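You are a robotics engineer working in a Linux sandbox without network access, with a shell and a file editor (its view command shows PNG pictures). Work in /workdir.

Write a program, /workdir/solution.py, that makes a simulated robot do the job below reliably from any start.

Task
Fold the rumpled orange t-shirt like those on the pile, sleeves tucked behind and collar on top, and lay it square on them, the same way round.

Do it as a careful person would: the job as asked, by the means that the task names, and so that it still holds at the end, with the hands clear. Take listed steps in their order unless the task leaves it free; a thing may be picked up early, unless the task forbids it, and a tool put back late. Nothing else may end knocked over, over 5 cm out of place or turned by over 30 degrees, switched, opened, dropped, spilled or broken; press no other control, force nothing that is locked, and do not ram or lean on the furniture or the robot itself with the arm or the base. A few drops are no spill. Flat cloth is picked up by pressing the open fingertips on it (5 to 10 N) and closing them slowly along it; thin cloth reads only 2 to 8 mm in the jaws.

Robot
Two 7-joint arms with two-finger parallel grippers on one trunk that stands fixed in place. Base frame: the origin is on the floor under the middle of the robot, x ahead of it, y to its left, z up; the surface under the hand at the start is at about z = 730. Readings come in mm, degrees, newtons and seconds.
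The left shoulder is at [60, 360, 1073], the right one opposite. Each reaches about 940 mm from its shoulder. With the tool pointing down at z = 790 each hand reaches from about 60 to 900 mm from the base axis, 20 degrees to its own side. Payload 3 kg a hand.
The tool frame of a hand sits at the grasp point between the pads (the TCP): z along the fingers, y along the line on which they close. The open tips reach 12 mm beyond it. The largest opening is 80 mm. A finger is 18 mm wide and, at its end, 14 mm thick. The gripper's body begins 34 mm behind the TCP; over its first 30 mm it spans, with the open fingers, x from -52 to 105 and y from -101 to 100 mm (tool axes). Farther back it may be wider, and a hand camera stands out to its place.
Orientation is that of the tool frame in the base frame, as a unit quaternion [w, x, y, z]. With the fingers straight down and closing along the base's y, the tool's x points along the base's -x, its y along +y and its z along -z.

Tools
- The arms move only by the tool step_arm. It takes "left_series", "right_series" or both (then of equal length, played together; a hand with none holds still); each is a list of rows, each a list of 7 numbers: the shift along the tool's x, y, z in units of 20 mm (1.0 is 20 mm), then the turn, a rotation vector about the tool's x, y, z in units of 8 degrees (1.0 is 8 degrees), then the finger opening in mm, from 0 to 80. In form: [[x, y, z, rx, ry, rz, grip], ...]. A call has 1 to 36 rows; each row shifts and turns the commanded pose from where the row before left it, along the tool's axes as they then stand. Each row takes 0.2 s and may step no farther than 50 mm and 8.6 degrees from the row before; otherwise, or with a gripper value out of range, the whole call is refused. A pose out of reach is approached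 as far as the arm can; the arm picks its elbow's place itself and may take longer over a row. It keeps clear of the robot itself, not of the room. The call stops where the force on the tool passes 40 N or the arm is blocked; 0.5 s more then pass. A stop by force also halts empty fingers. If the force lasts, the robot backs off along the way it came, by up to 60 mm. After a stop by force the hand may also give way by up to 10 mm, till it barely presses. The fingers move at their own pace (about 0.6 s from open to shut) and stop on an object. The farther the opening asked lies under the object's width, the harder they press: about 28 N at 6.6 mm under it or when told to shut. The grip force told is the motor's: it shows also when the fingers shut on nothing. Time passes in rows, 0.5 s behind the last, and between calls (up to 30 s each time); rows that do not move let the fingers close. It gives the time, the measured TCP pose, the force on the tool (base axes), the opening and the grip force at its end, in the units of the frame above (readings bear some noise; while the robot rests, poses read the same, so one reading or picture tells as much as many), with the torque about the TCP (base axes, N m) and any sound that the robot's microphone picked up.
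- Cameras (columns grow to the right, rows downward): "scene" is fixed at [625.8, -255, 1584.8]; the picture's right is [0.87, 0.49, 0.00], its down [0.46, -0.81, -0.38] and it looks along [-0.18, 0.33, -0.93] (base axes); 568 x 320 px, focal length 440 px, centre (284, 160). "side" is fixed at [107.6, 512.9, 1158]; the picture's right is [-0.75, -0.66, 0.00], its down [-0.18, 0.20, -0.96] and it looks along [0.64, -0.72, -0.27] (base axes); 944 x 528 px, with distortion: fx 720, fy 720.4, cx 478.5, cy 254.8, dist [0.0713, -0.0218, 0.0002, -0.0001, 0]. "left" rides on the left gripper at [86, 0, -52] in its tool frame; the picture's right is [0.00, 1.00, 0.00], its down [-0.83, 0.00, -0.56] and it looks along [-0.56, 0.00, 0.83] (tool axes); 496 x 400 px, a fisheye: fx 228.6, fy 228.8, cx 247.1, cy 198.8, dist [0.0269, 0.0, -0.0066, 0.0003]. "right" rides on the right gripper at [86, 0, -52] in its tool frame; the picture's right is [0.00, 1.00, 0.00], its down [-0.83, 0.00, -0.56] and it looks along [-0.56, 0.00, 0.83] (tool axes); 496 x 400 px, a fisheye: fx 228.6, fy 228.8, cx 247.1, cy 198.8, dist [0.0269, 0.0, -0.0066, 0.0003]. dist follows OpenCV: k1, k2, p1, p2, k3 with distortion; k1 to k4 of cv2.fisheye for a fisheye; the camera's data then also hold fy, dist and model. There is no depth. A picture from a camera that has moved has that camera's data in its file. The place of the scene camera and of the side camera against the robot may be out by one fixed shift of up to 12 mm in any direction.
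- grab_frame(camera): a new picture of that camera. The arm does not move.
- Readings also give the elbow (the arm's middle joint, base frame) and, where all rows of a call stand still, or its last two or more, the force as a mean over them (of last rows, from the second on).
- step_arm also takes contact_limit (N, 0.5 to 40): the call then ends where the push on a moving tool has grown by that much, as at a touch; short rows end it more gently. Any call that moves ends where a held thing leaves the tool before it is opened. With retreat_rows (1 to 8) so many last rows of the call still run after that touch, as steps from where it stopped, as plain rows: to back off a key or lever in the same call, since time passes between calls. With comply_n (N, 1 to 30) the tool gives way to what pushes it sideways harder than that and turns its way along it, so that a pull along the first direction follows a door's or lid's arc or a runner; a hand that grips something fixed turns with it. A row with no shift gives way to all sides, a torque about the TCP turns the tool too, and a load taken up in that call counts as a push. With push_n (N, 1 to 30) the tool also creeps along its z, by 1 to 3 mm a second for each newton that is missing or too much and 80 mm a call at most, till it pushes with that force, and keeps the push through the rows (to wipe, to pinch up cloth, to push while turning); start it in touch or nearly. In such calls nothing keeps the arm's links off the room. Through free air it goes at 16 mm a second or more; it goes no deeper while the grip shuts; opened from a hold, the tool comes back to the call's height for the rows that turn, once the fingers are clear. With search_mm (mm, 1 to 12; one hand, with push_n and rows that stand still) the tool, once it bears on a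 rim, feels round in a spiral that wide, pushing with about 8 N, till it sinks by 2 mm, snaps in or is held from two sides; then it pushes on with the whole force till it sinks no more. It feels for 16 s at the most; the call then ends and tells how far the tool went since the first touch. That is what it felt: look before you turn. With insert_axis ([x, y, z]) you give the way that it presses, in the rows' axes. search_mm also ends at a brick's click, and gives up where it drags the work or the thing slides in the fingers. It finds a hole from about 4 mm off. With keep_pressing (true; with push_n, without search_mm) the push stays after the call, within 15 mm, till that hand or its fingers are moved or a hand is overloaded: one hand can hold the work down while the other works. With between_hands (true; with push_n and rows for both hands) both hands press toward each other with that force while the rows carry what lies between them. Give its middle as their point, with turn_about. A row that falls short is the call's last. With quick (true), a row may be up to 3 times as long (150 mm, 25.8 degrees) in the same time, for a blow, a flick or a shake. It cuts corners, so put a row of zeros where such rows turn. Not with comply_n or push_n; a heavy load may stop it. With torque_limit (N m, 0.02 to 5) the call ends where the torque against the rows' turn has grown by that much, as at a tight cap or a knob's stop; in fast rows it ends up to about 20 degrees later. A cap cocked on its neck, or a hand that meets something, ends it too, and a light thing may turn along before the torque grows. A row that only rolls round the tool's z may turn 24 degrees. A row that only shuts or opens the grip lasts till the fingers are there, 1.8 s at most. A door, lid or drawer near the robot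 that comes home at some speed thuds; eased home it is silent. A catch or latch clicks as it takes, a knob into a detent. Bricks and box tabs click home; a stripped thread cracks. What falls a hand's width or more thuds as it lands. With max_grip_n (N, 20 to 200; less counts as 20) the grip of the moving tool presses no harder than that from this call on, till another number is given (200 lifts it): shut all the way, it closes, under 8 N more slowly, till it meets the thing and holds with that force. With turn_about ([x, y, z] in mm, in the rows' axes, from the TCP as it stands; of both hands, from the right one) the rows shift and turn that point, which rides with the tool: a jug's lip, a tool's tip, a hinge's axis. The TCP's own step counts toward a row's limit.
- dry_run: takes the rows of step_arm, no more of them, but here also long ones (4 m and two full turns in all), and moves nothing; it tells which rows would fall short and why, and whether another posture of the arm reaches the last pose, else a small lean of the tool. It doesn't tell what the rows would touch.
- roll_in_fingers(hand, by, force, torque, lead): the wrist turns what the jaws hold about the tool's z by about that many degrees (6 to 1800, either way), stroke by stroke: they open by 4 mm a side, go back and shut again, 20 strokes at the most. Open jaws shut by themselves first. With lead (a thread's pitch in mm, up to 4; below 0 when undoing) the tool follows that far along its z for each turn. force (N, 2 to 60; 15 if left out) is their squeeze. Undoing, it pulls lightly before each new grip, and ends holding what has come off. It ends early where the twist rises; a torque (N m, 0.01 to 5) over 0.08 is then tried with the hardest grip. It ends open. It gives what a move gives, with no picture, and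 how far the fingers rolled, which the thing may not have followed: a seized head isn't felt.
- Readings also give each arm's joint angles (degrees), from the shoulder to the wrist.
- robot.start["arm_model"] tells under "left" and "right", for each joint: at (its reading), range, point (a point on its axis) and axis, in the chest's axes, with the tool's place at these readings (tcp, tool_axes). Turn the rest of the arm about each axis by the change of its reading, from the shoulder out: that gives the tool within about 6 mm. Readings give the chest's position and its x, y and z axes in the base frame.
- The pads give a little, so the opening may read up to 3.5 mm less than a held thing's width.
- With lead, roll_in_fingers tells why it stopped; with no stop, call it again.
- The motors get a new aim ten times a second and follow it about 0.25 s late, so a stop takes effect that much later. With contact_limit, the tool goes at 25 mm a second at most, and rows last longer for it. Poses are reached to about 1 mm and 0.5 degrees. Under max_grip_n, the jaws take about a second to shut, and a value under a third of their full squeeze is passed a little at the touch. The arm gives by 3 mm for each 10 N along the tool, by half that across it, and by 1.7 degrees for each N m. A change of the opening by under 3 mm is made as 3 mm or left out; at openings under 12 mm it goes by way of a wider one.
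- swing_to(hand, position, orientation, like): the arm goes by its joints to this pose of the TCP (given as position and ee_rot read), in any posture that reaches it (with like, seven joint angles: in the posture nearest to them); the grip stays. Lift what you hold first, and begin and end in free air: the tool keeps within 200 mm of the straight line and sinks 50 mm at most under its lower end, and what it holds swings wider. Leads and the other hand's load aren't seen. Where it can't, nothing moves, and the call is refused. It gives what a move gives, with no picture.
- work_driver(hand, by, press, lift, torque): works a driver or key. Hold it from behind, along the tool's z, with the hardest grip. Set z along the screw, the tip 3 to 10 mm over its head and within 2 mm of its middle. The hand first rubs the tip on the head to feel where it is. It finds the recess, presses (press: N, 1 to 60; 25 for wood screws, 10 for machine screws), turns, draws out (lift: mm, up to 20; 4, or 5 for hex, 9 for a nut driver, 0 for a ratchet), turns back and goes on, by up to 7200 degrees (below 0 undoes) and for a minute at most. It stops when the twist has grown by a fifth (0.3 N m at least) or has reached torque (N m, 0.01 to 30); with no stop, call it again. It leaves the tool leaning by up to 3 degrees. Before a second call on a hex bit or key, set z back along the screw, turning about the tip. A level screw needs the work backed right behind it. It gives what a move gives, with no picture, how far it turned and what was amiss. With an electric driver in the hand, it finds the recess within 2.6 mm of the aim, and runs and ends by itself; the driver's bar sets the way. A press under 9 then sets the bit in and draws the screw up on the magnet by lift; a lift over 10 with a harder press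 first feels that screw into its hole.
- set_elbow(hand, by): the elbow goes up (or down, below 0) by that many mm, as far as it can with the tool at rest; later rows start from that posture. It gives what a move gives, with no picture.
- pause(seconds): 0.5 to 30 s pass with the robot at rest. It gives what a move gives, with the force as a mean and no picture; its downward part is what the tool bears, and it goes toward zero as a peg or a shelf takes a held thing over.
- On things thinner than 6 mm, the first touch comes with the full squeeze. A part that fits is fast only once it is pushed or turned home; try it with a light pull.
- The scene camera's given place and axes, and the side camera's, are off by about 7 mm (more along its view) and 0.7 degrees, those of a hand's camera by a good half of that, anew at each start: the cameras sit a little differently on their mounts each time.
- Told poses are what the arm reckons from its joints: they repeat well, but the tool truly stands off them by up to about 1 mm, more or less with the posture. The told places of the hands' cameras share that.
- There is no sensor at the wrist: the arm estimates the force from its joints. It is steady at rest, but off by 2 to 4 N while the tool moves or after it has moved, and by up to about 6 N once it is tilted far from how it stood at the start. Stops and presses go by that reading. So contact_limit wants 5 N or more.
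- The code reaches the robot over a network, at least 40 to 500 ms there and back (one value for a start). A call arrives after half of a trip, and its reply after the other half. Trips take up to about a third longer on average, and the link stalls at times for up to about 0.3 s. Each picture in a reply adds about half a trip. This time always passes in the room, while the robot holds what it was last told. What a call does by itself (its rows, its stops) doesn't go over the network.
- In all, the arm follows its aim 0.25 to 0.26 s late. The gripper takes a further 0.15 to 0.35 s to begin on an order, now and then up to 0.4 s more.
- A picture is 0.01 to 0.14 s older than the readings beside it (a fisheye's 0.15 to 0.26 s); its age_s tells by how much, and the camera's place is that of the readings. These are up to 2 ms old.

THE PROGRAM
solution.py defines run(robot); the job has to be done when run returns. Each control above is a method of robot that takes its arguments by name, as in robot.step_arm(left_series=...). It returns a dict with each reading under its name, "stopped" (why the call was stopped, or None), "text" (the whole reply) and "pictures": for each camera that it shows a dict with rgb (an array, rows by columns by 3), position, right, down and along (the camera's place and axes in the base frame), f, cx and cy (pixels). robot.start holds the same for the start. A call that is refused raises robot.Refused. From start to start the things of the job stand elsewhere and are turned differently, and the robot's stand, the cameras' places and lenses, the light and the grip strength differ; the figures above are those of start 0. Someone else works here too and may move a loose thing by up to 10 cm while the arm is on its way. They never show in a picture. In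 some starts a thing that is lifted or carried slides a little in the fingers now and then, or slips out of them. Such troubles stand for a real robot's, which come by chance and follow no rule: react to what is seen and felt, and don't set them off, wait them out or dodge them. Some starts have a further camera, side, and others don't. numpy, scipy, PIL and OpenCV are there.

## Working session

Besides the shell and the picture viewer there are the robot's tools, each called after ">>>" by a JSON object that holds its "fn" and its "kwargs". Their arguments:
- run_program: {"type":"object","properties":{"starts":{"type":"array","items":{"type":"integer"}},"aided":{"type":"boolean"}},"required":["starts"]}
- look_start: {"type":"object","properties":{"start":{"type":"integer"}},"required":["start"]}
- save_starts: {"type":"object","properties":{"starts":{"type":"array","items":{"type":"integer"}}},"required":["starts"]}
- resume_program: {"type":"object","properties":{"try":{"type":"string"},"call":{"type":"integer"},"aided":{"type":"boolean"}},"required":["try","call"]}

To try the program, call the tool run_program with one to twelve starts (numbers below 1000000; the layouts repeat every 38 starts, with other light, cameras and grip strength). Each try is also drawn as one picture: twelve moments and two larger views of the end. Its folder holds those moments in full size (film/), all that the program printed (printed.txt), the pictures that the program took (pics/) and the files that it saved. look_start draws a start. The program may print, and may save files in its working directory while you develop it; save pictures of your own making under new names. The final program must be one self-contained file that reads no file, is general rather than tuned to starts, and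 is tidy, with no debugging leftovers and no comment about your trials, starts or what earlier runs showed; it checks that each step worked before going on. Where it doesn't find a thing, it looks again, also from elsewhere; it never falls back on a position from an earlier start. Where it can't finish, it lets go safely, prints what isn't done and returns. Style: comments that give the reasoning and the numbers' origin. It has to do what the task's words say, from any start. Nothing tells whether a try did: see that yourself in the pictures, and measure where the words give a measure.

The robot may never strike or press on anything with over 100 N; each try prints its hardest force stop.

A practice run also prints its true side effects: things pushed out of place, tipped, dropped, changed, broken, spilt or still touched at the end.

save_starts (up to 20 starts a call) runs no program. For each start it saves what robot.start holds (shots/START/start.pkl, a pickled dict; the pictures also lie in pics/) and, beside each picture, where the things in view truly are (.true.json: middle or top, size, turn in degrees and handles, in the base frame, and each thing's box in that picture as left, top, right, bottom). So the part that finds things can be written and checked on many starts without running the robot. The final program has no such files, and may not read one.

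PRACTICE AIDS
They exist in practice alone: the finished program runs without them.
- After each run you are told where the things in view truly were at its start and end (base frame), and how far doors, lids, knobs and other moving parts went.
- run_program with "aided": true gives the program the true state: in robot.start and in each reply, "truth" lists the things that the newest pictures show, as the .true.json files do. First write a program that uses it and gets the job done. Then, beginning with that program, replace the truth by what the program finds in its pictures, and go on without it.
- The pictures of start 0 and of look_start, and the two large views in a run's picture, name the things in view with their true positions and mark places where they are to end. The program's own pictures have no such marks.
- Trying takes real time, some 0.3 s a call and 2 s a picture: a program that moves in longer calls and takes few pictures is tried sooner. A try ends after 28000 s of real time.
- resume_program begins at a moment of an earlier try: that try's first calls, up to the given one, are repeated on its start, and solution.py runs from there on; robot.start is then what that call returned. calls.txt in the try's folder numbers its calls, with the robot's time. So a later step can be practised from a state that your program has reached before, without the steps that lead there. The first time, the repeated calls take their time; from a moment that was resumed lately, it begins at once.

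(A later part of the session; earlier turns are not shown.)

```bash
cd /workdir; cat src/a_motion.py src/z_dev.py; cat dev/build.sh; cat dev/ed.py
```

```text
import contextlib
import itertools
import re

import cv2
import numpy as np
from scipy.spatial import cKDTree
from scipy.spatial.transform import Rotation, Slerp

TABLE = 730.0
HANDS = ("left", "right")
OUT = {"left": 1.0, "right": -1.0}      # sign of y on a hand's own side
SHOULDER = {h: np.array([60.0, 360.0 * OUT[h], 1073.0]) for h in HANDS}
DOWN = np.diag([-1.0, 1.0, -1.0])       # fingers down, closing along y
TIP = 12.0                              # the fingertips reach this far past the TCP


class Trouble(Exception):
    """A step did not come out as planned; the table has to be looked at anew."""


def other(hand):
    return "right" if hand == "left" else "left"


def unit(v):
    v = np.asarray(v, float)
    return v / max(np.linalg.norm(v), 1e-9)


def heading(v):
    return float(np.degrees(np.arctan2(v[1], v[0])))


def way(degrees):
    return np.array([np.cos(np.radians(degrees)), np.sin(np.radians(degrees))])


def wrap(degrees, middle=0.0, period=360.0):
    return (degrees - middle + period / 2) % period - period / 2 + middle


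# ---------------------------------------------------------------- moving

def spare_reach(hand, position, finger_axis):
    """How much farther (mm) the wrist could go. From the arm model: the wrist centre lies
    207 mm behind the TCP and 88 mm off the tool's axis, and at most 719 mm from the shoulder."""
    to_shoulder = SHOULDER[hand] - (position - 207.0 * finger_axis)
    along = np.sum(to_shoulder * finger_axis, -1)
    across = np.sqrt(np.maximum(np.sum(to_shoulder ** 2, -1) - along ** 2, 0.0))
    return 719.0 - np.hypot(along, across - 88.0)


def attitude(yaw, pitch, roll):
    """Tool axes. At yaw 0 the hand's camera is on the robot's side and looks ahead;
    a positive pitch swings the fingers ahead, a positive roll to the hand's left."""
    angles = np.stack([yaw, -np.asarray(pitch), roll], -1)
    return Rotation.from_euler("ZYX", angles, degrees=True).as_matrix() @ DOWN


def ease_of_reach(hand, position, finger_axis):
    """Zero where the wrist is neither stretched out nor folded up, else the mm that are missing.
    The elbow's range lets the wrist come no nearer to the shoulder than 212 mm."""
    spare = spare_reach(hand, position, finger_axis)
    return np.minimum(spare - 8.0, 0.0) + np.minimum(719.0 - spare - 228.0, 0.0)


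def leaned(hand, poses):
    """Tool axes for rows of poses, leaning to or from the shoulder as far as reach demands."""
    axes = attitude(poses[:, 3], poses[:, 4], poses[:, 5])
    out = poses[:, :3] - SHOULDER[hand]
    hinge = np.stack([out[:, 1], -out[:, 0], 0 * out[:, 0]], -1)
    hinge /= np.linalg.norm(hinge, axis=1, keepdims=True)
    z = axes[:, :, 2]
    hinge[spare_reach(hand, poses[:, :3], z) > 250] *= -1
    leans = np.radians(np.arange(0.0, 70.0, 0.5))[:, None, None]
    tried = (z * np.cos(leans) + np.cross(hinge, z) * np.sin(leans)
             + hinge * np.sum(hinge * z, -1, keepdims=True) * (1 - np.cos(leans)))
    best = np.argmax(ease_of_reach(hand, poses[:, :3], tried), 0)
    return Rotation.from_rotvec(hinge * leans[best, 0]).as_matrix() @ axes


def between(frames, places):
    """Poses at fractional places in a list of them; the fingers take each opening at once."""
    poses = np.stack([np.interp(places, np.arange(len(frames)), c) for c in frames.T], 1)
    poses[:, 6] = frames[np.ceil(places - 1e-6).astype(int), 6]
    return poses


def level_pitch(hand, position, yaw, wanted=0.0):
    """The pitch nearest to the wanted one that brings a spot in reach with both fingertips level,
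    and the mm of reach still missing. Beyond 22 degrees the hand's camera would touch the table."""
    pitches = np.array(sorted(np.arange(-35.0, 22.5), key=lambda p: abs(p - wanted)))
    ease = ease_of_reach(hand, np.asarray(position), attitude(yaw + 0 * pitches, pitches, 0 * pitches)[:, :, 2])
    return pitches[np.argmax(ease)], -ease.max()


def stance(hand, spot, yaw, surface=TABLE):
    """Place, yaw and pitch for a pinch. Leaning sideways lifts one fingertip off the cloth, so far
    out the hand rather turns a little. 20 mm of missing reach make a lean of about 7 degrees."""
    tried = []
    for turn in (0, 15, -15, 30, -30, 45, -45, 60, -60):
        pitch, missing = level_pitch(hand, [*spot, surface + TIP], yaw + turn)
        tried.append((max(missing, 20.0), abs(turn), yaw + turn, pitch))
    _, _, yaw, pitch = min(tried)
    return dict(xy=np.asarray(spot), yaw=yaw, pitch=pitch, roll=0)


class Arms:
    """Both arms, steered by poses [x, y, z, yaw, pitch, roll, opening] in the base frame."""

    def __init__(self, robot):
        self.robot = robot
        self.now = robot.start
        self.script = None              # while a list, moves are noted in it and not made
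        self.aim = {}
        for h in HANDS:
            self.aim[h] = np.full(7, 0.0 if self.now[h + "_grasp_force"] > 10 else min(self.opening(h), 80.0))
            self._take_measured(h)

    def at(self, hand):
        return np.array(self.now[hand + "_position"], float)

    def axes(self, hand):
        w, x, y, z = self.now[hand + "_ee_rot"]
        return Rotation.from_quat([x, y, z, w]).as_matrix()

    def opening(self, hand):
        return float(self.now[hand + "_grip_width"])

    def holds(self, hand):
        """Shut on nothing the jaws read 0, on this cloth 2 to 8 mm."""
        return self.aim[hand][6] == 0 and self.opening(hand) > 1.2

    def picture(self, hand):
        return self.robot.grab_frame(camera=hand)["pictures"][hand]

    def _take_measured(self, hand):
        yaw, pitch, roll = Rotation.from_matrix(self.axes(hand) @ DOWN).as_euler("ZYX", degrees=True)
        self.aim[hand][:6] = [*self.at(hand), wrap(yaw, -60 * OUT[hand]), -pitch, roll]

    def _keyframes(self, hand, steps, count):
        """Each step is a dict that changes the pose, or some of xy, x, y, z, yaw, pitch, roll and grip."""
        slots = {"pose": slice(0, 7), "xy": slice(0, 2), "x": 0, "y": 1, "z": 2, "yaw": 3, "pitch": 4, "roll": 5, "grip": 6}
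        frames = [self.aim[hand].copy()]
        for step in list(steps) + [{}] * (count - len(steps)):
            frames.append(frames[-1].copy())
            for name, value in step.items():
                frames[-1][slots[name]] = value
        return np.array(frames)

    def move(self, steps, pace=45.0, ease=0, wait=0, **options):
        """Take the hands through their lists of steps, in time with each other. pace is in mm a
        row; ease spreads the start and the stop over that many rows, so that hanging cloth
        swings less; wait adds rows at rest."""
        count = max(len(s) for s in steps.values())
        frames = {h: self._keyframes(h, steps.get(h, []), count) for h in HANDS}
        if self.script is not None:
            self.script += [{h: frames[h][k + 1] for h in HANDS} for k in range(count)]
            self.aim = {h: frames[h][-1].copy() for h in HANDS}
            return
        grid = np.linspace(0, count, 60 * count + 1)
        dense, axes, cost = {}, {}, np.zeros(len(grid) - 1)
        for h in steps:
            dense[h] = between(frames[h], grid)
            axes[h] = Rotation.from_matrix(leaned(h, dense[h]))
            shift = np.linalg.norm(np.diff(dense[h][:, :3], axis=0), axis=1)
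            turn = np.degrees((axes[h][:-1].inv() * axes[h][1:]).magnitude())
            cost = np.maximum(cost, np.maximum(shift / pace, turn / 7.5))   # a row turns 8.6 at most
        done = np.concatenate([[0.0], np.cumsum(cost + 1e-6)])
        rows = max(int(np.ceil(done[-1] + ease - 0.01)), 1)
        k = np.arange(rows) + 0.5
        speed = np.minimum(1.0, np.minimum(k, rows - k) / ease) if ease else np.ones(rows)
        place = np.interp(np.cumsum(speed) / speed.sum() * done[-1], done, np.arange(len(grid)))
        place = np.concatenate([place, place[-1:].repeat(wait)])
        paths = {h: (between(frames[h], place / 60), Slerp(np.arange(len(grid)), axes[h])(place).as_matrix()) for h in steps}
        for first in range(0, len(place), 36):
            self._play({h: (p[first:first + 36], r[first:first + 36]) for h, (p, r) in paths.items()}, options)

    def rows(self, steps, **options):
        """Play the steps as they are, one to a row, and go on from the height where they end."""
        if self.script is not None:
            return self.move({h: steps[h][-1:] for h in steps})
        poses = {h: self._keyframes(h, steps[h], len(steps[h]))[1:] for h in steps}
        self._play({h: (p, leaned(h, p)) for h, p in poses.items()}, options)
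        for h in steps:
            self.aim[h][2] = self.at(h)[2]

    def _series(self, paths, longest=(49.5, 8.5)):
        """Rows, each in the tool's axes as the row before leaves them."""
        series = {}
        for h, (poses, axes) in paths.items():
            position, frame, rows = self.at(h), self.axes(h), []
            for pose, wanted in zip(poses, axes):
                shift = frame.T @ (pose[:3] - position)
                turn = np.degrees(Rotation.from_matrix(frame.T @ wanted).as_rotvec())
                shift *= min(1.0, longest[0] / max(np.linalg.norm(shift), 1e-9))
                turn *= min(1.0, longest[1] / max(np.linalg.norm(turn), 1e-9))
                rows.append([*(shift / 20).tolist(), *(turn / 8).tolist(), float(pose[6])])
                position = position + frame @ shift
                frame = frame @ Rotation.from_rotvec(turn, degrees=True).as_matrix()
            series[h + "_series"] = rows
        return series

    def _play(self, paths, options):
        self.now = self.robot.step_arm(**self._series(paths), **options)
        short = False
        for h, (poses, _) in paths.items():
            self.aim[h] = poses[-1].copy()
            if np.linalg.norm(self.at(h) - poses[-1, :3]) > 12 or self.now["stopped"]:
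                short = True
                self._take_measured(h)
        if short:
            raise Trouble("a move fell short: %s" % (self.now["stopped"] or "out of reach"))

    def swing(self, hand, pose, elbow):
        """Go by the joints to a pose in free air, with the elbow from upright (0) to turned out (1).
        Turned out, it keeps the forearms apart, and the wrist from lining up with the forearm."""
        inward = -OUT[hand] * heading(pose[:2] - SHOULDER[hand][:2])
        like = [inward - 60 * elbow, 55 * elbow, 75 * elbow, 125, -60 * elbow, 55, inward + OUT[hand] * pose[3] + 20 * elbow]
        x, y, z, w = Rotation.from_matrix(leaned(hand, pose[None])[0]).as_quat().tolist()
        try:
            self.now = self.robot.swing_to(hand=hand, position=pose[:3].tolist(), orientation=[w, x, y, z],
                                           like=[float(a) for a in like])
        except self.robot.Refused as refusal:
            log('swing refused', refusal)
            return False
        self.aim[hand][:6] = pose[:6]
        if np.linalg.norm(self.at(hand) - pose[:3]) > 12 or self.now["stopped"]:
            self._take_measured(hand)
        return True

    def travel(self, goals, clear=TABLE + 200.0, upright=True):
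        """Take empty hands up and over to poses in free air. An arm that has wound itself up goes
        by its joints instead, and so does one whose elbow has strayed from upright."""
        poses = {h: self._keyframes(h, [goals[h]], 1)[-1] for h in goals}
        try:
            self.move({h: [dict(z=max(self.aim[h][2], clear)), goals[h]] for h in goals})
        except Trouble:
            if "force" in str(self.now["stopped"]):
                raise
        for h in goals:
            if np.linalg.norm(self.at(h) - poses[h][:3]) > 12 or (upright and abs(self.now[h + "_joint angles"][2]) > 35):
                self.swing(h, poses[h], 0.0)
        if any(np.linalg.norm(self.at(h) - poses[h][:3]) > 12 for h in goals):
            self.move({h: [goals[h]] for h in goals})

    def perform(self, act, hands=HANDS, elbow=0.0):
        """Carry out the moves of act, whose first pose is in free air. An arm cannot change its
        posture while it holds cloth, so a dry run first picks elbows that get through all of them."""
        aim, self.script = {h: self.aim[h].copy() for h in HANDS}, []
        try:
            act()
        finally:
            script, self.script, self.aim = self.script, None, aim
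        frames = {h: np.array([s[h] for s in script]) for h in hands}
        self.travel({h: dict(pose=frames[h][0]) for h in hands}, upright=not elbow)
        places = np.linspace(0, len(script) - 1, 36 // (len(script) - 1) * (len(script) - 1) + 1)[1:]
        paths = {h: (between(frames[h], places), leaned(h, between(frames[h], places))) for h in hands}
        posture, got = dict.fromkeys(hands, 0.0), {}

        def adopt(elbows):
            for h, e in zip(hands, elbows):
                if posture[h] != e and self.swing(h, frames[h][0], e):
                    posture[h] = e

        for elbows in sorted(itertools.product((0.0, 0.5, 1.0), repeat=len(hands)), key=lambda e: np.abs(np.subtract(e, elbow)).sum()):
            adopt(elbows)
            text = self.robot.dry_run(**self._series(paths, (np.inf, np.inf)))["text"]
            got[elbows] = min([int(row) for row in re.findall(r"row (\d+):", text)], default=np.inf)
            if got[elbows] == np.inf:
                break
        adopt(max(got, key=got.get))
        log('PERFORM', act.__qualname__.split('.')[1], len(places), got)
        act()

# DEV
import time as _time, pickle as _pickle, os as _os, traceback as _tb
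_STARTS={'[592.8, 198.4, 1058.6]': 0, '[514.4, 235.2, 1042.1]': 1, '[429.2, 320.9, 1070.9]': 2, '[593.8, 146.2, 1058.7]': 3, '[605.8, 155.3, 1085.8]': 4, '[603.1, 122.6, 1071.9]': 5, '[407.8, -46.7, 1083.3]': 6, '[640.3, 276.7, 1090.0]': 7, '[603.7, 276.4, 1009.8]': 8, '[515.4, 243.8, 1014.1]': 9, '[536.8, 280.1, 995.9]': 10, '[529.8, 281.0, 1090.2]': 11, '[408.7, 37.9, 1090.3]': 12, '[482.7, 48.1, 1039.8]': 13, '[657.0, 116.0, 1085.8]': 14, '[587.3, 182.0, 1079.2]': 15, '[520.4, 96.4, 1094.5]': 16, '[580.0, 249.8, 1060.4]': 17, '[407.6, 47.4, 1056.2]': 18, '[648.6, 177.1, 1030.0]': 19, '[652.1, 178.7, 1081.7]': 20, '[520.4, 294.4, 1069.3]': 21, '[491.5, 219.6, 1036.4]': 22, '[545.7, 90.3, 1001.1]': 23, '[577.3, 173.0, 1096.2]': 24, '[547.9, 265.8, 1085.6]': 25, '[544.4, 225.6, 1058.1]': 26, '[664.5, 197.8, 1021.5]': 27, '[489.9, 257.4, 1068.9]': 28, '[679.6, 126.8, 1073.0]': 29, '[630.8, 204.4, 997.8]': 30, '[561.2, 165.0, 1013.3]': 31, '[551.9, 116.9, 1090.2]': 32, '[607.6, 211.7, 1002.3]': 33, '[606.2, 228.7, 993.7]': 34, '[616.6, 222.6, 1092.1]': 35, '[656.9, 184.3, 1058.1]': 36, '[577.7, 278.0, 1048.0]': 37}
_S={'n':0,'shots':0,'robot':None}
_ORDER=[3,14,15,16,18,23,24,29,31,34,37,20]
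def ATTEMPTS(): return 1
def V(n,every=1):
    k=_ORDER.index(_S['n']) if _S['n'] in _ORDER else _S['n']
    return k//every%n
def log(*a):
    with open('log.txt','a') as f: print(*a,file=f)
def _r(v): return np.round(np.array(v,float)).astype(int).tolist()
class _Log:
    def __init__(s,robot):
        s.r=robot; s.start=robot.start; s.Refused=robot.Refused; s.t0=_time.time(); s.n=0; s.last=None
    def __getattr__(s,name):
        def call(**k):
            rep=getattr(s.r,name)(**k); s.n+=1
            if name=='dry_run':
                log(f'#{s.n} dry',rep['text'].split(chr(10))[0][:200] if 'other arm' in rep['text'] else rep['text'][:300].replace(chr(10),' ')); return rep
            if name=='grab_frame':
                tr=[t for t in rep.get('truth') or [] if t['name']=='orange t-shirt']
                txt=' '.join(f"{a}={np.array(t[a]).tolist()}".replace('.0','').replace(' ','') for t in tr for a in t if a not in('name','box','centre'))
                txt+=' '+' '.join(f"P{_r(t['centre'][:2])}{round(t['yaw']+90)}".replace(' ','') for t in rep.get('truth') or [] if 'folded' in t['name'])
                if txt!=s.last: log(f"#{s.n} pic {k['camera']}",txt)
                s.last=txt
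                return rep
            n=len(k.get('left_series') or k.get('right_series') or [])
            extra=[l for l in rep['text'].split('\n') if 'reach' in l or 'sound' in l or 'heard' in l]
            log(f"#{s.n} [{_time.time()-s.t0:.0f}s t={rep['t']}] {name[:4]} {n}",{a:b for a,b in k.items() if a in('hand','push_n','contact_limit')} or '',
              *[f"| {h[0]} {_r(rep[h+'_position'])} F{_r(rep[h+'_wrist_force'])} w{rep[h+'_grip_width']} q{_r(rep[h+'_joint angles'])}".replace(', ',',') for h in HANDS if h+'_series' in k or k.get('hand')==h],rep['stopped'] or '',*extra)
            return rep
        return call
def dbg(tag,plan,points=(),polys=(),masks=()):
    _S['shots']+=1
    im=np.clip(plan.colour*200,0,255).astype(np.uint8)[:,:,::-1].copy()
    px=lambda p:np.round((np.asarray(p,float)[...,:2][...,::-1]-[PLAN_Y[0],PLAN_X[0]])/CELL).astype(np.int32)
    for m in masks: cv2.drawContours(im,cv2.findContours(m.astype(np.uint8),cv2.RETR_LIST,cv2.CHAIN_APPROX_NONE)[0],-1,(255,0,255),1)
    for p in polys: cv2.polylines(im,[px(p)],True,(0,160,0),1)
    for p in points: cv2.circle(im,tuple(px(p).tolist()),3,(255,0,0),-1)
    cv2.imwrite(f"d{_S['shots']:02d}_{tag}.png",im[::-1,::-1])
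    _pickle.dump(plan.cameras,open(f"d{_S['shots']:02d}_{tag}.pkl",'wb'))
def snap(tag):
    _S['shots']+=1; r=_S['robot']
    for cam in ('side','scene'):
        if cam in _S['cams'] and (cam=='side' or tag=='carry'):
            cv2.imwrite(f"s{_S['shots']:02d}_{tag}_{cam}.jpg",r.grab_frame(camera=cam)['pictures'][cam]['rgb'][:,:,::-1])
_run=run
def run(robot):
    _S['n']=_STARTS.get(str(robot.start['left_position']),100+int(robot.start['left_position'][0]*10)); _S['robot']=_Log(robot); _S['cams']=list(robot.start['pictures']) or ['side','scene']
    log('start',_S['n'],_os.getcwd())
    try: _run(_S['robot'])
    except Exception as e:
        log(_tb.format_exc()); print('EXC',repr(e)[:100])
cd /workdir; cat src/a_motion.py src/b_vision.py src/b2_shape.py src/b3_finding.py src/c_job.py src/z_dev.py $1 > solution.py; python3 -c "import runpy; runpy.run_path('solution.py'); print('ok')"; python3 -m pyflakes solution.py 2>/dev/null | head
A,B,C,V_='/workdir/src/a_motion.py','/workdir/src/b3_finding.py','/workdir/src/c_job.py','/workdir/src/b_vision.py'
def sub(f,a,b):
    s=open(f).read(); assert s.count(a)==1,(f,a,s.count(a)); open(f,'w').write(s.replace(a,b))
def between(f,a,b,new):
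    s=open(f).read(); i=s.index(a); j=s.index(b,i); open(f,'w').write(s[:i]+new+s[j:])
```

```bash
cd /workdir; cat src/b_vision.py src/b2_shape.py src/b3_finding.py
```

```text
# ---------------------------------------------------------------- seeing

CELL = 2.0                              # mm a pixel in the plan view, about what the cameras resolve
PLAN_X = np.arange(100.0, 1260.0, CELL)     # rows of the plan view
PLAN_Y = np.arange(-1000.0, 900.0, CELL)    # its columns


def project(camera, points):
    """Pixels of base-frame points in a hand's fisheye, and whether each is in free view."""
    ray = points - camera["position"]
    x, y, z = ray @ camera["right"], ray @ camera["down"], ray @ camera["along"]
    r = np.hypot(x, y) + 1e-9
    angle = np.arctan2(r, z)
    bent = angle * np.polyval([*camera["dist"][::-1], 1.0], angle ** 2)
    u = camera["cx"] + camera["f"] * bent * x / r
    v = camera["cy"] + camera["fy"] * bent * y / r
    height, width = camera["rgb"].shape[:2]
    inside = (angle < 1.02) & (u > 2) & (u < width - 3) & (v > 2) & (v < height - 3)
    # The fingertips begin 13 degrees below the camera's axis, the gripper's body at 36;
    # open fingers leave a window of 14 degrees to each side between them.
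    below, aside = np.arctan2(y, z), np.arctan2(abs(x), z)
    free = (below < np.radians(13)) | ((below < np.radians(35)) & (aside < np.radians(14)))
    return u, v, inside & free


def balanced(rgb):
    """Colours as shares of the grey table's, which takes out exposure and colour cast."""
    pixels = rgb.reshape(-1, 3)[::7].astype(np.float32) + 1
    grey = pixels[(np.ptp(pixels, axis=1) < 0.3 * pixels.max(1)) & (pixels.mean(1) > 60)]
    if len(grey) < 100:
        grey = pixels
    bright = grey.mean(1)
    table = np.median(grey[bright >= np.median(bright)], 0)
    return (rgb.astype(np.float32) + 3) / (table + 3)


class Plan:
    """The pictures of one moment, laid on a level plane at the given height."""

    def __init__(self, cameras, height, screen=None):
        """screen: the corners of a box, behind which nothing counts as seen."""
        self.cameras = cameras
        grid = np.stack(np.broadcast_arrays(PLAN_X[:, None], PLAN_Y[None], height), -1).astype(np.float32)
        total, weight = 0.0, 0.0
        for camera in cameras:
            u, v, free = project(camera, grid)
            if screen is not None:
                eye = np.asarray(camera["position"])
                shade = eye[:2] + (screen - eye)[:, :2] * ((height - eye[2]) / (screen[:, 2:] - eye[2]))
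                free &= ~filled(cv2.convexHull(shade.astype(np.float32))[:, 0])
            colour = cv2.remap(balanced(camera["rgb"]), u.astype(np.float32), v.astype(np.float32), cv2.INTER_LINEAR)
            # Steep views count most: raised cloth is displaced least in them.
            ray = grid - camera["position"]
            share = free * (ray[..., 2] ** 2 / np.sum(ray ** 2, -1)) ** 6
            total, weight = total + colour * share[..., None], weight + share
        self.seen = weight > 1e-7
        self.colour = np.where(self.seen[..., None], total / np.maximum(weight, 1e-7)[..., None], 1.0).astype(np.float32)
        smooth = cv2.GaussianBlur(self.colour, (0, 0), 0.8)
        self.light = smooth.mean(2)
        self.red = np.log(smooth[..., 0] / smooth[..., 1])
        self.yellow = np.log(smooth[..., 1] / smooth[..., 2])
        # Against the table, red and yellow read 0.5 and 0.55 on the cloth, 0.22 and 0.35 on
        # wicker, and 0.07 and 0.3 on the print's cream ground.
        self.orange = (self.red > 0.31) & (self.yellow > 0.12)
        self.cream = opened((self.red < 0.14) & (self.red > -0.03) & (self.yellow > 0.17) & (self.light > 0.6), 3)

    def garments(self):
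        """Filled masks of all orange things."""
        printed = grown(self.cream & grown(opened(self.orange, 5), 40), 10) & (self.yellow > 0.17)
        cloth = self.orange | printed
        cloth = opened(cv2.morphologyEx(cloth.astype(np.uint8), cv2.MORPH_CLOSE, disc(2)), 2)
        found = []
        for contour in cv2.findContours(cloth.astype(np.uint8), cv2.RETR_EXTERNAL, cv2.CHAIN_APPROX_NONE)[0]:
            mask = cv2.drawContours(np.zeros(cloth.shape, np.uint8), [contour], -1, 1, -1) > 0
            if area(mask & self.orange) > 2500:
                found.append(mask)
        return found

    def prints(self):
        """Middle and heading (toward the collar) of each whole print: an oval of about 112 x 143 mm,
        lying across the chest, with a green dot on the collar's side."""
        ground = cv2.morphologyEx(self.cream.astype(np.uint8), cv2.MORPH_CLOSE, disc(8))
        found = []
        for contour in cv2.findContours(ground, cv2.RETR_EXTERNAL, cv2.CHAIN_APPROX_NONE)[0]:
            if cv2.contourArea(contour) * CELL ** 2 < 5000:
                continue
            oval = cv2.fillConvexPoly(np.zeros_like(ground), cv2.convexHull(contour), 1) > 0
            green = points_of(oval & (self.red < -0.15) & (self.yellow > 0.05))
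            if 8500 < area(oval) < 17000 and len(green) > 10:
                points = points_of(oval)
                middle = points.mean(0)
                by_dot = heading(green.mean(0) - middle)
                by_oval = wrap(heading(np.linalg.eigh(np.cov(points.T))[1][:, 0]), by_dot, 180)
                # A slanting view shears the two headings opposite ways, so their mean holds.
                found.append((middle, (by_dot + by_oval) / 2 + 1.3))
        return found


def disc(radius):
    n = 2 * int(round(radius / CELL)) + 1
    return cv2.getStructuringElement(cv2.MORPH_ELLIPSE, (n, n))


def opened(mask, radius):
    return cv2.morphologyEx(mask.astype(np.uint8), cv2.MORPH_OPEN, disc(radius)) > 0


def grown(mask, radius):
    return cv2.distanceTransform((~mask).astype(np.uint8), cv2.DIST_L2, 5) <= radius / CELL


def area(mask):
    return float(np.count_nonzero(mask)) * CELL ** 2


def points_of(mask):
    return np.stack([PLAN_X[rows], PLAN_Y[columns]], 1)


def outline(mask):
    contours = cv2.findContours(mask.astype(np.uint8), cv2.RETR_EXTERNAL, cv2.CHAIN_APPROX_NONE)[0]
    pixels = max(contours, key=len)[:, 0]
    return np.stack([PLAN_X[pixels[:, 1]], PLAN_Y[pixels[:, 0]]], 1)


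def filled(polygon):
    pixels = (np.asarray(polygon)[:, ::-1] - [PLAN_Y[0], PLAN_X[0]]) / CELL
    mask = np.zeros((len(PLAN_X), len(PLAN_Y)), np.uint8)
    return cv2.fillPoly(mask, [np.round(pixels * 8).astype(np.int32)], 1, shift=3) > 0


def tip_direction(mask, tip, radius=45.0):
    """The way that a tip of the outline points."""
    points = points_of(mask)
    return unit(tip - points[np.linalg.norm(points - tip, axis=1) < radius].mean(0))


# ---------------------------------------------------------------- the shirt's cut

# Measured on the shirt lying flat, in mm: (down from the collar, out from the middle line).
LENGTH, HALF_WIDTH = 488.0, 184.0
NECK, SHOULDER_SEAM, SLEEVE_TIP = (2.0, 57.0), (50.0, 150.0), (134.0, 267.0)
CUFF_END, ARMPIT = (217.0, 204.0), (204.0, 176.0)
HALF_CUT = np.array([(16.0, 0.0), (13.0, 35.0), NECK, (12.0, 68.0), SHOULDER_SEAM, (88.0, 215.0), SLEEVE_TIP,
                     CUFF_END, ARMPIT, (LENGTH, HALF_WIDTH), (LENGTH, 0.0)])
CUT = np.vstack([HALF_CUT, HALF_CUT[-2:0:-1] * [1, -1]])


def resampled(polygon, step=5.0):
    """Evenly spaced points of a closed outline, with their outward normals."""
    x, y = np.asarray(polygon, float).T
    if np.sum(x * np.roll(y, -1) - y * np.roll(x, -1)) < 0:
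        x, y = x[::-1], y[::-1]
    x, y = np.append(x, x[0]), np.append(y, y[0])
    run = np.concatenate([[0], np.cumsum(np.hypot(np.diff(x), np.diff(y)))])
    at = np.arange(0, run[-1], step)
    points = np.stack([np.interp(at, run, x), np.interp(at, run, y)], 1)
    along = np.roll(points, -2, 0) - np.roll(points, 2, 0)
    along /= np.linalg.norm(along, axis=1, keepdims=True) + 1e-9
    return points, along[:, ::-1] * [1, -1]


def turned(degrees):
    c, s = way(degrees)
    return np.array([[c, -s], [s, c]])


class Lie:
    """Where the cut lies best in an outline, of which only a part has to match."""

    def __init__(self, mask, cut=CUT, weights=None):
        self.mask = mask
        self.rim, self.normals = resampled(outline(mask))
        self.cut, self.cut_normals = resampled(cut)
        # Straight sides and hem match any fold line, so the shaped upper edge counts for more.
        self.weights = np.where(self.cut[:, 0] < CUFF_END[0] + 2, 1.0, 0.35)
        self.tree = cKDTree(self.rim)
        found = [self._refined(*guess) for guess in self._voted()]
        self.score, self.angle, self.origin, self.matched = max(found, key=lambda f: f[0])

    def _voted(self):
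        """Each pair of points with like normals votes for the shift that joins them."""
        peaks = []
        for angle in range(0, 360, 4):
            rotation = turned(angle)
            i, j = np.nonzero(self.cut_normals @ rotation.T @ self.normals.T > np.cos(np.radians(12)))
            shifts = self.rim[j] - self.cut[i] @ rotation.T
            cells = np.floor((shifts - shifts.min(0)) / 6).astype(int)
            votes = np.zeros(cells.max(0) + 1, np.float32)
            np.add.at(votes, tuple(cells.T), self.weights[i])
            votes = cv2.GaussianBlur(votes, (0, 0), 1.0)
            best = np.unravel_index(np.argmax(votes), votes.shape)
            peaks.append((votes[best], angle, shifts.min(0) + (np.array(best) + 0.5) * 6))
        return [p[1:] for p in sorted(peaks, key=lambda p: -p[0])[:14]]

    def _refined(self, angle, origin):
        for spread in (14, 12, 10, 8, 7, 6, 6, 6):
            arms, normals = self.cut @ turned(angle).T, self.cut_normals @ turned(angle).T
            distance, j = self.tree.query(arms + origin)
            matched = np.exp(-(distance / spread) ** 2 / 2) * (np.sum(normals * self.normals[j], 1) > 0.85)
            share = (matched * self.weights)[:, None]
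            rows = np.column_stack([normals, (arms[:, 0] * normals[:, 1] - arms[:, 1] * normals[:, 0]) / 200])
            error = np.sum((self.rim[j] - arms - origin) * normals, 1)
            step = np.linalg.solve(rows.T @ (rows * share) + 0.5 * np.eye(3), (rows * share).T @ error)
            origin, angle = origin + step[:2], angle + np.degrees(step[2] / 200)
        # Folds only take cloth inward, so what lies outside the cut speaks against a match.
        spilled = area(self.mask & ~grown(filled(self.cut @ turned(angle).T + origin), 12))
        return 5.0 * np.sum(share) - spilled / 150, wrap(angle), origin, matched

    def place(self, down, out):
        return self.origin + turned(self.angle) @ [down, out]

    def local(self, points):
        return (np.asarray(points) - self.origin) @ turned(self.angle)


# ---------------------------------------------------------------- finding things

PILE_TOP = TABLE + 41.0                 # two folded shirts
PILE_SIZE = np.array([244.0, 215.0])    # from fold to collar, and across
WIDTH = 214.0                           # between the side folds; they spread a little under the upper half


class Frame:
    """Axes of something that lies on the table: along its length, and across to the left of that."""

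    def __init__(self, origin, angle):
        self.origin, self.angle = np.asarray(origin, float), float(angle)
        self.along, self.across = way(angle), way(angle + 90)

    def place(self, along, across):
        return self.origin + along * self.along + across * self.across

    def local(self, points):
        return (np.asarray(points) - self.origin) @ turned(self.angle)

    def box(self, size=PILE_SIZE):
        return np.array([self.place(i * size[0] / 2, j * size[1] / 2) for i, j in ((1, 1), (1, -1), (-1, -1), (-1, 1))])

    def leftmost(self):
        return self.box()[:, 1].max()


def find_edge(cameras):
    """The x of the table's near edge: the last line at which the picture brightens over most of its
    width. Seen from above the table, what lies below hides 17 mm more behind that edge."""
    plan = Plan(cameras, TABLE)
    bare = plan.seen[:-6] & ~plan.orange[:-6] & ~plan.orange[6:]
    rises = np.mean(((plan.light[6:] > 1.07 * plan.light[:-6]) & bare)[:, abs(PLAN_Y) < 250], 1)
    rows = np.nonzero((rises > 0.55) & (PLAN_X[3:-3] < 600))[0]
    return PLAN_X[3 + rows[-1]] - 17 if len(rows) else None


def find_pile(camera, spot=None):
    """The pile by its print, which lies 57 mm from its middle and 10 mm under its highest point.
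    A shirt that lies open shows a print too, but has more cloth round it."""
    plan = Plan([camera], PILE_TOP - 10)
    piles = [Frame(middle + 57 * way(angle) - 4 * way(angle + 90), angle) for middle, angle in plan.prints()]

    def crowded(pile):
        ring = filled(pile.box(PILE_SIZE + 110)) & ~filled(pile.box(PILE_SIZE + 50))
        return area(ring & plan.orange) / area(ring)

    piles = [p for p in piles if crowded(p) < 0.35 and (spot is None or np.linalg.norm(p.origin - spot) < 200)]
    return min(piles, key=crowded) if piles else None


def stack_mask(plan, spot):
    stacks = [m for m in plan.garments() if np.linalg.norm(points_of(m).mean(0) - spot) < 200]
    if not stacks:
        raise Trouble("the pile does not show")
    return max(stacks, key=area)


def edge_point(mask, inside, direction):
    """Where a ray from inside a mask leaves it for good."""
    points = inside + np.arange(0.0, 400.0)[:, None] * direction
    cells = np.round((points - [PLAN_X[0], PLAN_Y[0]]) / CELL).astype(int)
    cells = np.clip(cells, 0, np.array(mask.shape) - 1)
    hits = np.nonzero(mask[cells[:, 0], cells[:, 1]])[0]
    if not len(hits):
        raise Trouble("no cloth where it should lie")
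    return points[hits[-1]]


def side_line(mask, frame, sign, stations):
    """How far out the cloth reaches on one side of a frame, at each station along it."""
    across = way(frame.angle + 90)
    return np.array([frame.local(edge_point(mask, frame.place(s, 0), sign * across))[1] for s in stations])


class OpenShirt(Lie):
    """The shirt lying open, collar to the left. Its near side is folded over on top, as the hands
    left it; the far side is the one that is pinched next."""

    def __init__(self, plan, mask):
        super().__init__(mask)
        if self.score < 360 or abs(wrap(self.angle + 90)) > 30:
            raise Trouble("the shirt does not lie open")
        self.face_up = area(opened(~grown(~mask, 10) & ~plan.orange, 3)) > 2500       # a fifth of the print
        self.along, self.out = way(self.angle), way(self.angle + 90)
        self.edge = outline(mask)
        down, self.aside = self.local(self.edge).T
        self.tip = np.argmin(np.where((self.aside > 15) & (self.aside < 105), down, np.inf))
        self.corner, near = (self.edge[np.argmax(self.edge @ (self.along + k * self.out))] for k in (0.8, -0.8))
        self.sleeve = self.edge[np.argmax(self.aside)]
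        # With nothing folded under, the hem's corner is square (it reads about 100 degrees) and
        # 502 mm from the collar's tip, and 270 to 320 mm of the hem show.
        wedge = 360 * area(mask & (np.hypot(PLAN_X[:, None] - self.corner[0], PLAN_Y - self.corner[1]) < 100)) / (np.pi * 100 ** 2)
        length, hem = np.linalg.norm(self.corner - [self.edge[self.tip], near], axis=1)
        self.smooth = length > 472 and 88 < wedge < 108 and hem > 245
        stations = np.arange(70.0, 421.0, 50.0)
        fold = np.array([self.aside[abs(down - s) < 5].min(initial=0) for s in stations])
        slope, offset = np.polyfit(stations, fold, 1)
        self.fold = Frame(self.place(0, offset), self.angle + np.degrees(slope))
        bow = abs(fold - offset - slope * stations).max()
        span = self.fold.local([self.edge[self.tip], self.sleeve, self.corner])[:, 1] - [NECK[1], SLEEVE_TIP[1], HALF_WIDTH]
        self.half_folded = self.smooth and not self.face_up and bow < 14 and np.all(abs(span - [104, 95, 90]) < [22, 50, 30])
        log('lie', round(self.score), round(self.angle), 'up', self.face_up, 'length', round(length), 'wedge', round(wedge), 'hem', round(hem), self.smooth,
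            'fold', fold.round().astype(int).tolist(), 'bow', round(bow), 'span', span.round(), self.half_folded)

    def line(self, out_top, out_hem):
        """Pinch places at the ends of a line down the far side, that far from the middle line at the
        shoulder and at the hem. They are measured off the collar's tip and the hem's corner, as
        pleats may lie between."""
        wanted = np.hypot(np.interp(out_top, HALF_CUT[2:6, 1], HALF_CUT[2:6, 0]) - NECK[0], out_top - NECK[1])
        miss = abs(np.linalg.norm(self.edge - self.edge[self.tip], axis=1) - wanted)
        top = self.edge[np.argmin(np.where(self.aside > self.aside[self.tip], miss, np.inf))]
        hem = edge_point(self.mask, self.corner - (HALF_WIDTH - 3 - out_hem) * self.out - 100 * self.along, self.along)
        return {"left": top + 16 * self.along, "right": hem - 16 * self.along}


class Folded(Frame):
    """The shirt with both sides folded in; the frame points from its middle to the collar, which lies
    at about that heading."""

    def __init__(self, plan, mask, angle):
        super().__init__(points_of(mask).mean(0), angle)
        self.mask = mask
        self.length = np.ptp(self.local(points_of(mask))[:, 0])
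        stations = np.linspace(25 - self.length / 2, self.length / 2 - 65, 7)
        for _ in range(2):
            right, left = (side_line(mask, self, sign, stations) for sign in (-1, 1))
            slope, offset = np.polyfit(stations, (right + left) / 2, 1)
            super().__init__(self.place(0, offset), self.angle + np.degrees(slope))
        end, collar = np.percentile(self.local(points_of(mask))[:, 0], [1.0, 99.9]) - [3, 0]
        super().__init__(self.place((end + collar) / 2, 0), self.angle)
        self.length, self.widths = collar - end, left - right
        self.widest = abs(self.local(points_of(mask))[:, 1]).max()
        prints = [self.local(middle) for camera in plan.cameras for middle, _ in Plan([camera], TABLE + 20).prints()]
        log('folded', self.origin.round(), round(self.angle, 1), 'length', round(self.length), 'widths', self.widths.round().astype(int).tolist(), 'widest', round(self.widest), 'print', [p.round().tolist() for p in prints if abs(p).max() < 100])

    def end(self, half):
        """The end that is away from the collar, between two hands that far from the middle line: its
        place along the frame, and how much farther out it lies at the hand on the frame's right."""
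        right, left = (self.local(edge_point(self.mask, self.place(0, t), -self.along))[0] for t in (-half, half))
        return (left + right) / 2, np.clip((left - right) / 2, -12, 12)


def stack_faults(camera, pile):
    """What keeps the shirt from lying neatly on the pile, seen from above."""
    along, across = pile.local(outline(stack_mask(Plan([camera], PILE_TOP + 12), pile.origin))).T
    prints = [(pile.local(middle) + [57, 0], wrap(angle - pile.angle)) for middle, angle in Plan([camera], PILE_TOP + 26).prints()]
    log('stack along', round(along.min()), round(along.max()), 'across', round(across.min()), round(across.max()), 'print', [(p.round().tolist(), round(a, 1)) for p, a in prints])
    faults = []
    if max(abs(along).max() - PILE_SIZE[0] / 2, abs(across).max() - PILE_SIZE[1] / 2) > 25:
        faults.append("it reaches past the pile's edges")
    if not any(abs(offset).max() < 25 and abs(angle) < 12 for offset, angle in prints):
        faults.append("its print is not where the pile's was")
    return faults
```

```bash
cd /workdir; cat dev/x_push2.py; cat dev/sheet.py; cat dev/score.py; cat dev/brief.sh; ls dev; ls runs | tail -40
```

```text
_VAR=[(16,.03,10,0),(16,.03,15,0),(15.5,0,15,0),(17,0,20,1),(14.5,0,0,0),(15,.02,5,0),(18.5,0,15,0),(16,0,20,0)]
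_BIAS={90:-4,-90:3,180:2.5,0:-1.5}
def _shove(self,side,distance,z,rise,tilt,flip):
    arms=self.arms
    hand,lack,(first,last),after=self.stroke(self.pile,side,distance,tilt)
    if hand=='left' or lack>25: return None
    push=unit(last-first)[:2]; yaw=wrap(heading(push),-45*OUT[hand],180); touch=first[:2]+25*push
    if flip and side==-90: yaw-=180
    fix=np.clip(self.home.angle-self.pile.angle,-5,5)
    arms.travel({hand:dict(xy=first[:2],z=TABLE+150,yaw=yaw-_BIAS[side]+fix,pitch=tilt*np.sign(way(yaw)@push),roll=0,grip=80)},TABLE+150)
    arms.move({hand:[dict(z=TABLE+z)]},pace=14,ease=1)
    stops=0
    for k in range(4):
        try:
            arms.move({hand:[dict(xy=last[:2],z=TABLE+z+rise*distance)]},pace=12,ease=1); break
        except Trouble:
            stops+=1; arms.move({hand:[dict(xy=arms.at(hand)[:2]-12*push),dict(z=TABLE+z)]},pace=12)
    got=(arms.at(hand)[:2]-touch)@push
    arms.move({hand:[dict(xy=arms.at(hand)[:2]-20*push),dict(z=TABLE+150)]})
    old=self.pile
    self.locate_pile(old.origin+got*push)
    d=self.pile.origin-old.origin
    log('RESULT',(z,rise,tilt,flip),side,stops,'hand',round(got),'pile',round(d@push),'aside',round(d@way(heading(push)+90)),'turn',round(self.pile.angle-old.angle-fix,1))
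    return True
def _work(self):
    self.survey(); self.park('left'); k=_ORDER.index(_S['n']); self.locate_pile(self.pile.origin); self.home=self.pile
    for i in range(6):
        v=_VAR[(6*k+i)%len(_VAR)]
        _shove(self,90,100,*v); _shove(self,-90,max(self.pile.local(self.home.origin)[1],40),*v)
        if _shove(self,0,60,*v): _shove(self,180,max(self.pile.local(self.home.origin)[0],40),*v)
    self.home=None
Job.work=_work
"sheet.py RUN starts(comma|all) glob [cols] [half-size mm] [scale]: crops of the plan pictures round the shirt, one row a start"
import sys,glob,os,re,cv2,numpy as np,pickle
sys.path.insert(0,'/workdir/dev')
from zoom import *
run=sys.argv[1]; starts=sorted(int(d.split('start')[1]) for d in glob.glob(f'/workdir/runs/{run}_start*')) if sys.argv[2]=='all' else list(map(int,sys.argv[2].split(',')))
pat=re.compile(sys.argv[3]); cols=int(sys.argv[4]); half=float(sys.argv[5]) if len(sys.argv)>5 else 310; sc=float(sys.argv[6]) if len(sys.argv)>6 else 0.55
N=int(2*half*sc); ims=[]
for n in starts:
    d=f'/workdir/runs/{run}_start{n}/'
    fs=sorted((f for f in os.listdir(d) if re.match(r'[ds]\d\d_',f) and not f.endswith('png') and pat.search(f)),key=lambda f:f[1:3])
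    for f in fs:
        if f.endswith('pkl'):
            cams=pickle.load(open(d+f,'rb')); z=785 if 'end' in f or 'pile' in f else 737
            plan=Plan(cams,float(z)); g=plan.garments()
            if 'end' in f or 'pile' in f: m=max(g,key=lambda m:area(m&plan.cream))
            else: m=max(g,key=lambda m:points_of(m)[:,1].mean()+area(m)/1000)
            p=points_of(m); c=(p.min(0)+p.max(0))/2
            im=ortho(cams,c[0]-half,c[0]+half,c[1]-half,c[1]+half,z,sc,False)
        else:
            im=cv2.imread(d+f); h,w=im.shape[:2]; k=N/min(w,int(h*1.3)); im=cv2.resize(im,None,fx=k,fy=k,interpolation=cv2.INTER_AREA); x=max(0,(im.shape[1]-N)//2); im=im[:,x:x+N]
        o=np.zeros((N,N,3),np.uint8); o[:min(N,im.shape[0]),:min(N,im.shape[1])]=im[:N,:N]
        cv2.putText(o,f'{n} {f[:-4]}',(4,14),0,0.5,(0,130,0),2); ims.append(o)
while len(ims)%cols: ims.append(ims[0]*0)
cv2.imwrite('/workdir/view/a.jpg',np.vstack([np.hstack(ims[i:i+cols]) for i in range(0,len(ims),cols)]),[1,88])
"true end state in the pile's frame, from the last logged picture"
import sys,glob,re,numpy as np
def way(a): return np.array([np.cos(np.radians(a)),np.sin(np.radians(a))])
for d in sorted(glob.glob(f'/workdir/runs/{sys.argv[1]}_start*'),key=lambda d:int(d.split('start')[1])):
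    L=[l for l in open(d+'/log.txt') if ' pic ' in l and 'corners' in l and ' P[' in l]
    if not L: continue
    l=L[-1]; g=lambda k:np.array(eval(re.search(r'\b'+k+r'=(\S+)',l).group(1)),float)
    P=re.findall(r'P(\[[-\d,]+\])(-?\d+)',l)[0]; o=np.array(eval(P[0])); a=float(P[1])
    f=lambda p:np.column_stack([(np.atleast_2d(p)[:,:2]-o)@way(a),(np.atleast_2d(p)[:,:2]-o)@way(a+90),np.atleast_2d(p)[:,2]-771]).round().astype(int)
    c=f(g('corners')); c=c[np.argsort(np.arctan2(c[:,1],c[:,0]))]
    print(d.split('start')[1],'corners',str(c.tolist()).replace(' ',''),'top',g('top_z')-771,'hem',str(f(g('own_corners'))[:2].tolist()).replace(' ',''),'neck',f(g('neck'))[0],g('lies_open'))
# brief.sh RUN regex starts...
r=$1; p=$2; shift; shift
for s in "$@"; do echo "== $s"; grep -E "^($p)" /workdir/runs/${r}_start$s/log.txt | sed 's/np.float64//g; s/\(\.[0-9]\)[0-9]*/\1/g' | uniq | awk '/^pinched/{printf "%s ", substr($0,9); next} {print}' | tr -d "'" | sed 's/left: /L/g; s/right: /R/g; s/the force on the tool passed its limit.*measured one/FORCE/; s/; the commanded pose is now the measured one//' | cut -c1-230; done
a_motion_014.py
a_motion_015.py
a_motion_017.py
b3_finding_018.py
b3_finding_019.py
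basket.py
brief.sh
build.sh
c_job_010.py
c_job_014.py
c_job_015.py
c_job_016.py
c_job_017.py
c_job_018.py
c_job_019.py
c_job_021.py
c_job_022.py
cam.py
crop.py
ed.py
ends.py
fails.sh
fake.py
fake2.py
fake3.py
fake_script.py
hang.py
hemp.py
kin.py
layouts.pkl
layouts.py
lib0.py
mont.py
routes.py
score.py
sh.py
sheet.py
show.py
sol_008.py
sol_018.py
stages.py
summ.py
t1.py
t10.py
t11.py
t2.py
t3.py
t4.py
t5.py
t6.py
t7.py
t8.py
t9.py
v1.py
v2.py
v3.py
v4.py
x_push.py
x_push2.py
x_rehearse.py
zoom.py
022_start28
022_start35
022_start6
022_start7
023_start0
023_start11
023_start13
023_start14
023_start21
023_start22
023_start25
023_start28
023_start29
023_start3
023_start32
023_start6
024_start0
024_start14
024_start15
024_start16
024_start17
024_start20
024_start3
024_start31
024_start34
024_start37
024_start5
024_start9
025_start14
025_start15
025_start16
025_start18
025_start20
025_start23
025_start24
025_start29
025_start3
025_start31
025_start34
025_start37
```

```bash
cd /workdir; python3 dev/sheet.py 023 all 'd\d\d_end' 6 170 0.95; python3 dev/score.py 023; sh dev/brief.sh 023 'stack|faults|variant' 0 3 11 13 14 21 22 25 28 29 32
```

```text
0 corners [[-116,-105,12],[81,-119,1],[98,98,13],[-121,94,26]] top 48.0 hem [[60,93,6],[39,-34,6]] neck [102  -4   3] 0.29
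3 corners [[-96,-108,30],[104,-100,0],[103,105,14],[-109,107,-2]] top 41.0 hem [[77,78,2],[86,-95,4]] neck [116  16   1] 0.29
11 corners [[-92,-105,17],[96,-105,7],[120,92,8],[-98,106,16]] top 47.0 hem [[97,74,10],[80,-75,4]] neck [122   0   0] 0.28
13 corners [[-104,-103,18],[94,-104,1],[115,106,5],[-94,110,20]] top 45.0 hem [[97,65,5],[83,-68,7]] neck [123   0  -2] 0.27
14 corners [[-127,-81,12],[91,-97,15],[105,114,0],[-115,106,7]] top 40.0 hem [[69,69,3],[70,-82,5]] neck [118  18   0] 0.3
21 corners [[-114,-105,10],[107,-114,-1],[122,83,12],[-108,102,14]] top 41.0 hem [[79,52,5],[74,-72,2]] neck [122 -13   1] 0.29
22 corners [[-122,-103,19],[92,-116,-2],[111,89,10],[-109,109,25]] top 41.0 hem [[75,50,14],[79,-50,6]] neck [115  -8   2] 0.29
25 corners [[-101,-99,26],[85,-110,15],[99,87,22],[-106,114,12]] top 45.0 hem [[70,97,9],[85,-72,7]] neck [103  -4   4] 0.27
28 corners [[-127,-104,15],[91,-120,2],[106,101,4],[-118,102,25]] top 36.0 hem [[67,79,12],[66,-77,2]] neck [118  -5   2] 0.31
29 corners [[-114,-108,26],[109,-110,3],[106,107,6],[-117,101,9]] top 37.0 hem [[67,78,7],[87,-67,2]] neck [124   8  -2] 0.32
32 corners [[-122,-70,23],[117,-89,0],[134,86,-3],[-112,117,-16]] top 40.0 hem [[78,111,-9],[47,-98,5]] neck [120  31  -1] 0.31
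== 0
variant carry 66 free 191 skew -3 brush 0
stack along -141 104 across -118 117 print []
faults ["its print is not where the piles was"]
stack along -139 103 across -117 119 print []
faults ["its print is not where the piles was"]
== 3
variant carry 66 free 170 skew -2 brush 1
stack along -122 110 across -117 109 print [([29.0, -16.0], 5.0)]
faults ["its print is not where the piles was"]
== 11
variant carry 66 free 175 skew -1 brush 1
stack along -119 118 across -108 115 print [([30.0, -19.0], 1.5)]
faults ["its print is not where the piles was"]
== 13
variant carry 66 free 167 skew -2 brush 0
stack along -118 125 across -111 122 print []
faults ["its print is not where the piles was"]
== 14
variant carry 66 free 180 skew 0 brush 1
stack along -133 117 across -118 111 print [([31.0, -7.0], 2.7)]
faults ["its print is not where the piles was"]
stack along -135 117 across -119 115 print [([31.0, -9.0], 2.8)]
faults ["its print is not where the piles was"]
== 21
variant carry 52 free 193 skew -2 brush 0
stack along -129 120 across -114 116 print [([30.0, -15.0], -2.1)]
faults ["its print is not where the piles was"]
== 22
variant carry 52 free 193 skew -4 brush 1
stack along -139 115 across -111 117 print [([18.0, -16.0], -4.4)]
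faults []
== 25
variant carry 52 free 184 skew 4 brush 0
stack along -119 107 across -114 113 print []
faults ["its print is not where the piles was"]
== 28
variant carry 52 free 203 skew 0 brush 1
stack along -132 117 across -121 106 print [([26.0, -20.0], -3.8)]
faults ["its print is not where the piles was"]
stack along -135 115 across -115 112 print [([22.0, -16.0], -1.4)]
faults []
== 29
variant carry 52 free 196 skew 2 brush 0
stack along -130 119 across -115 114 print [([25.0, -11.0], 2.6)]
faults ["its print is not where the piles was"]
== 32
variant carry 52 free 193 skew 0 brush 1
stack along -132 120 across -118 119 print [([35.0, -15.0], 1.2)]
faults ["its print is not where the piles was"]
```

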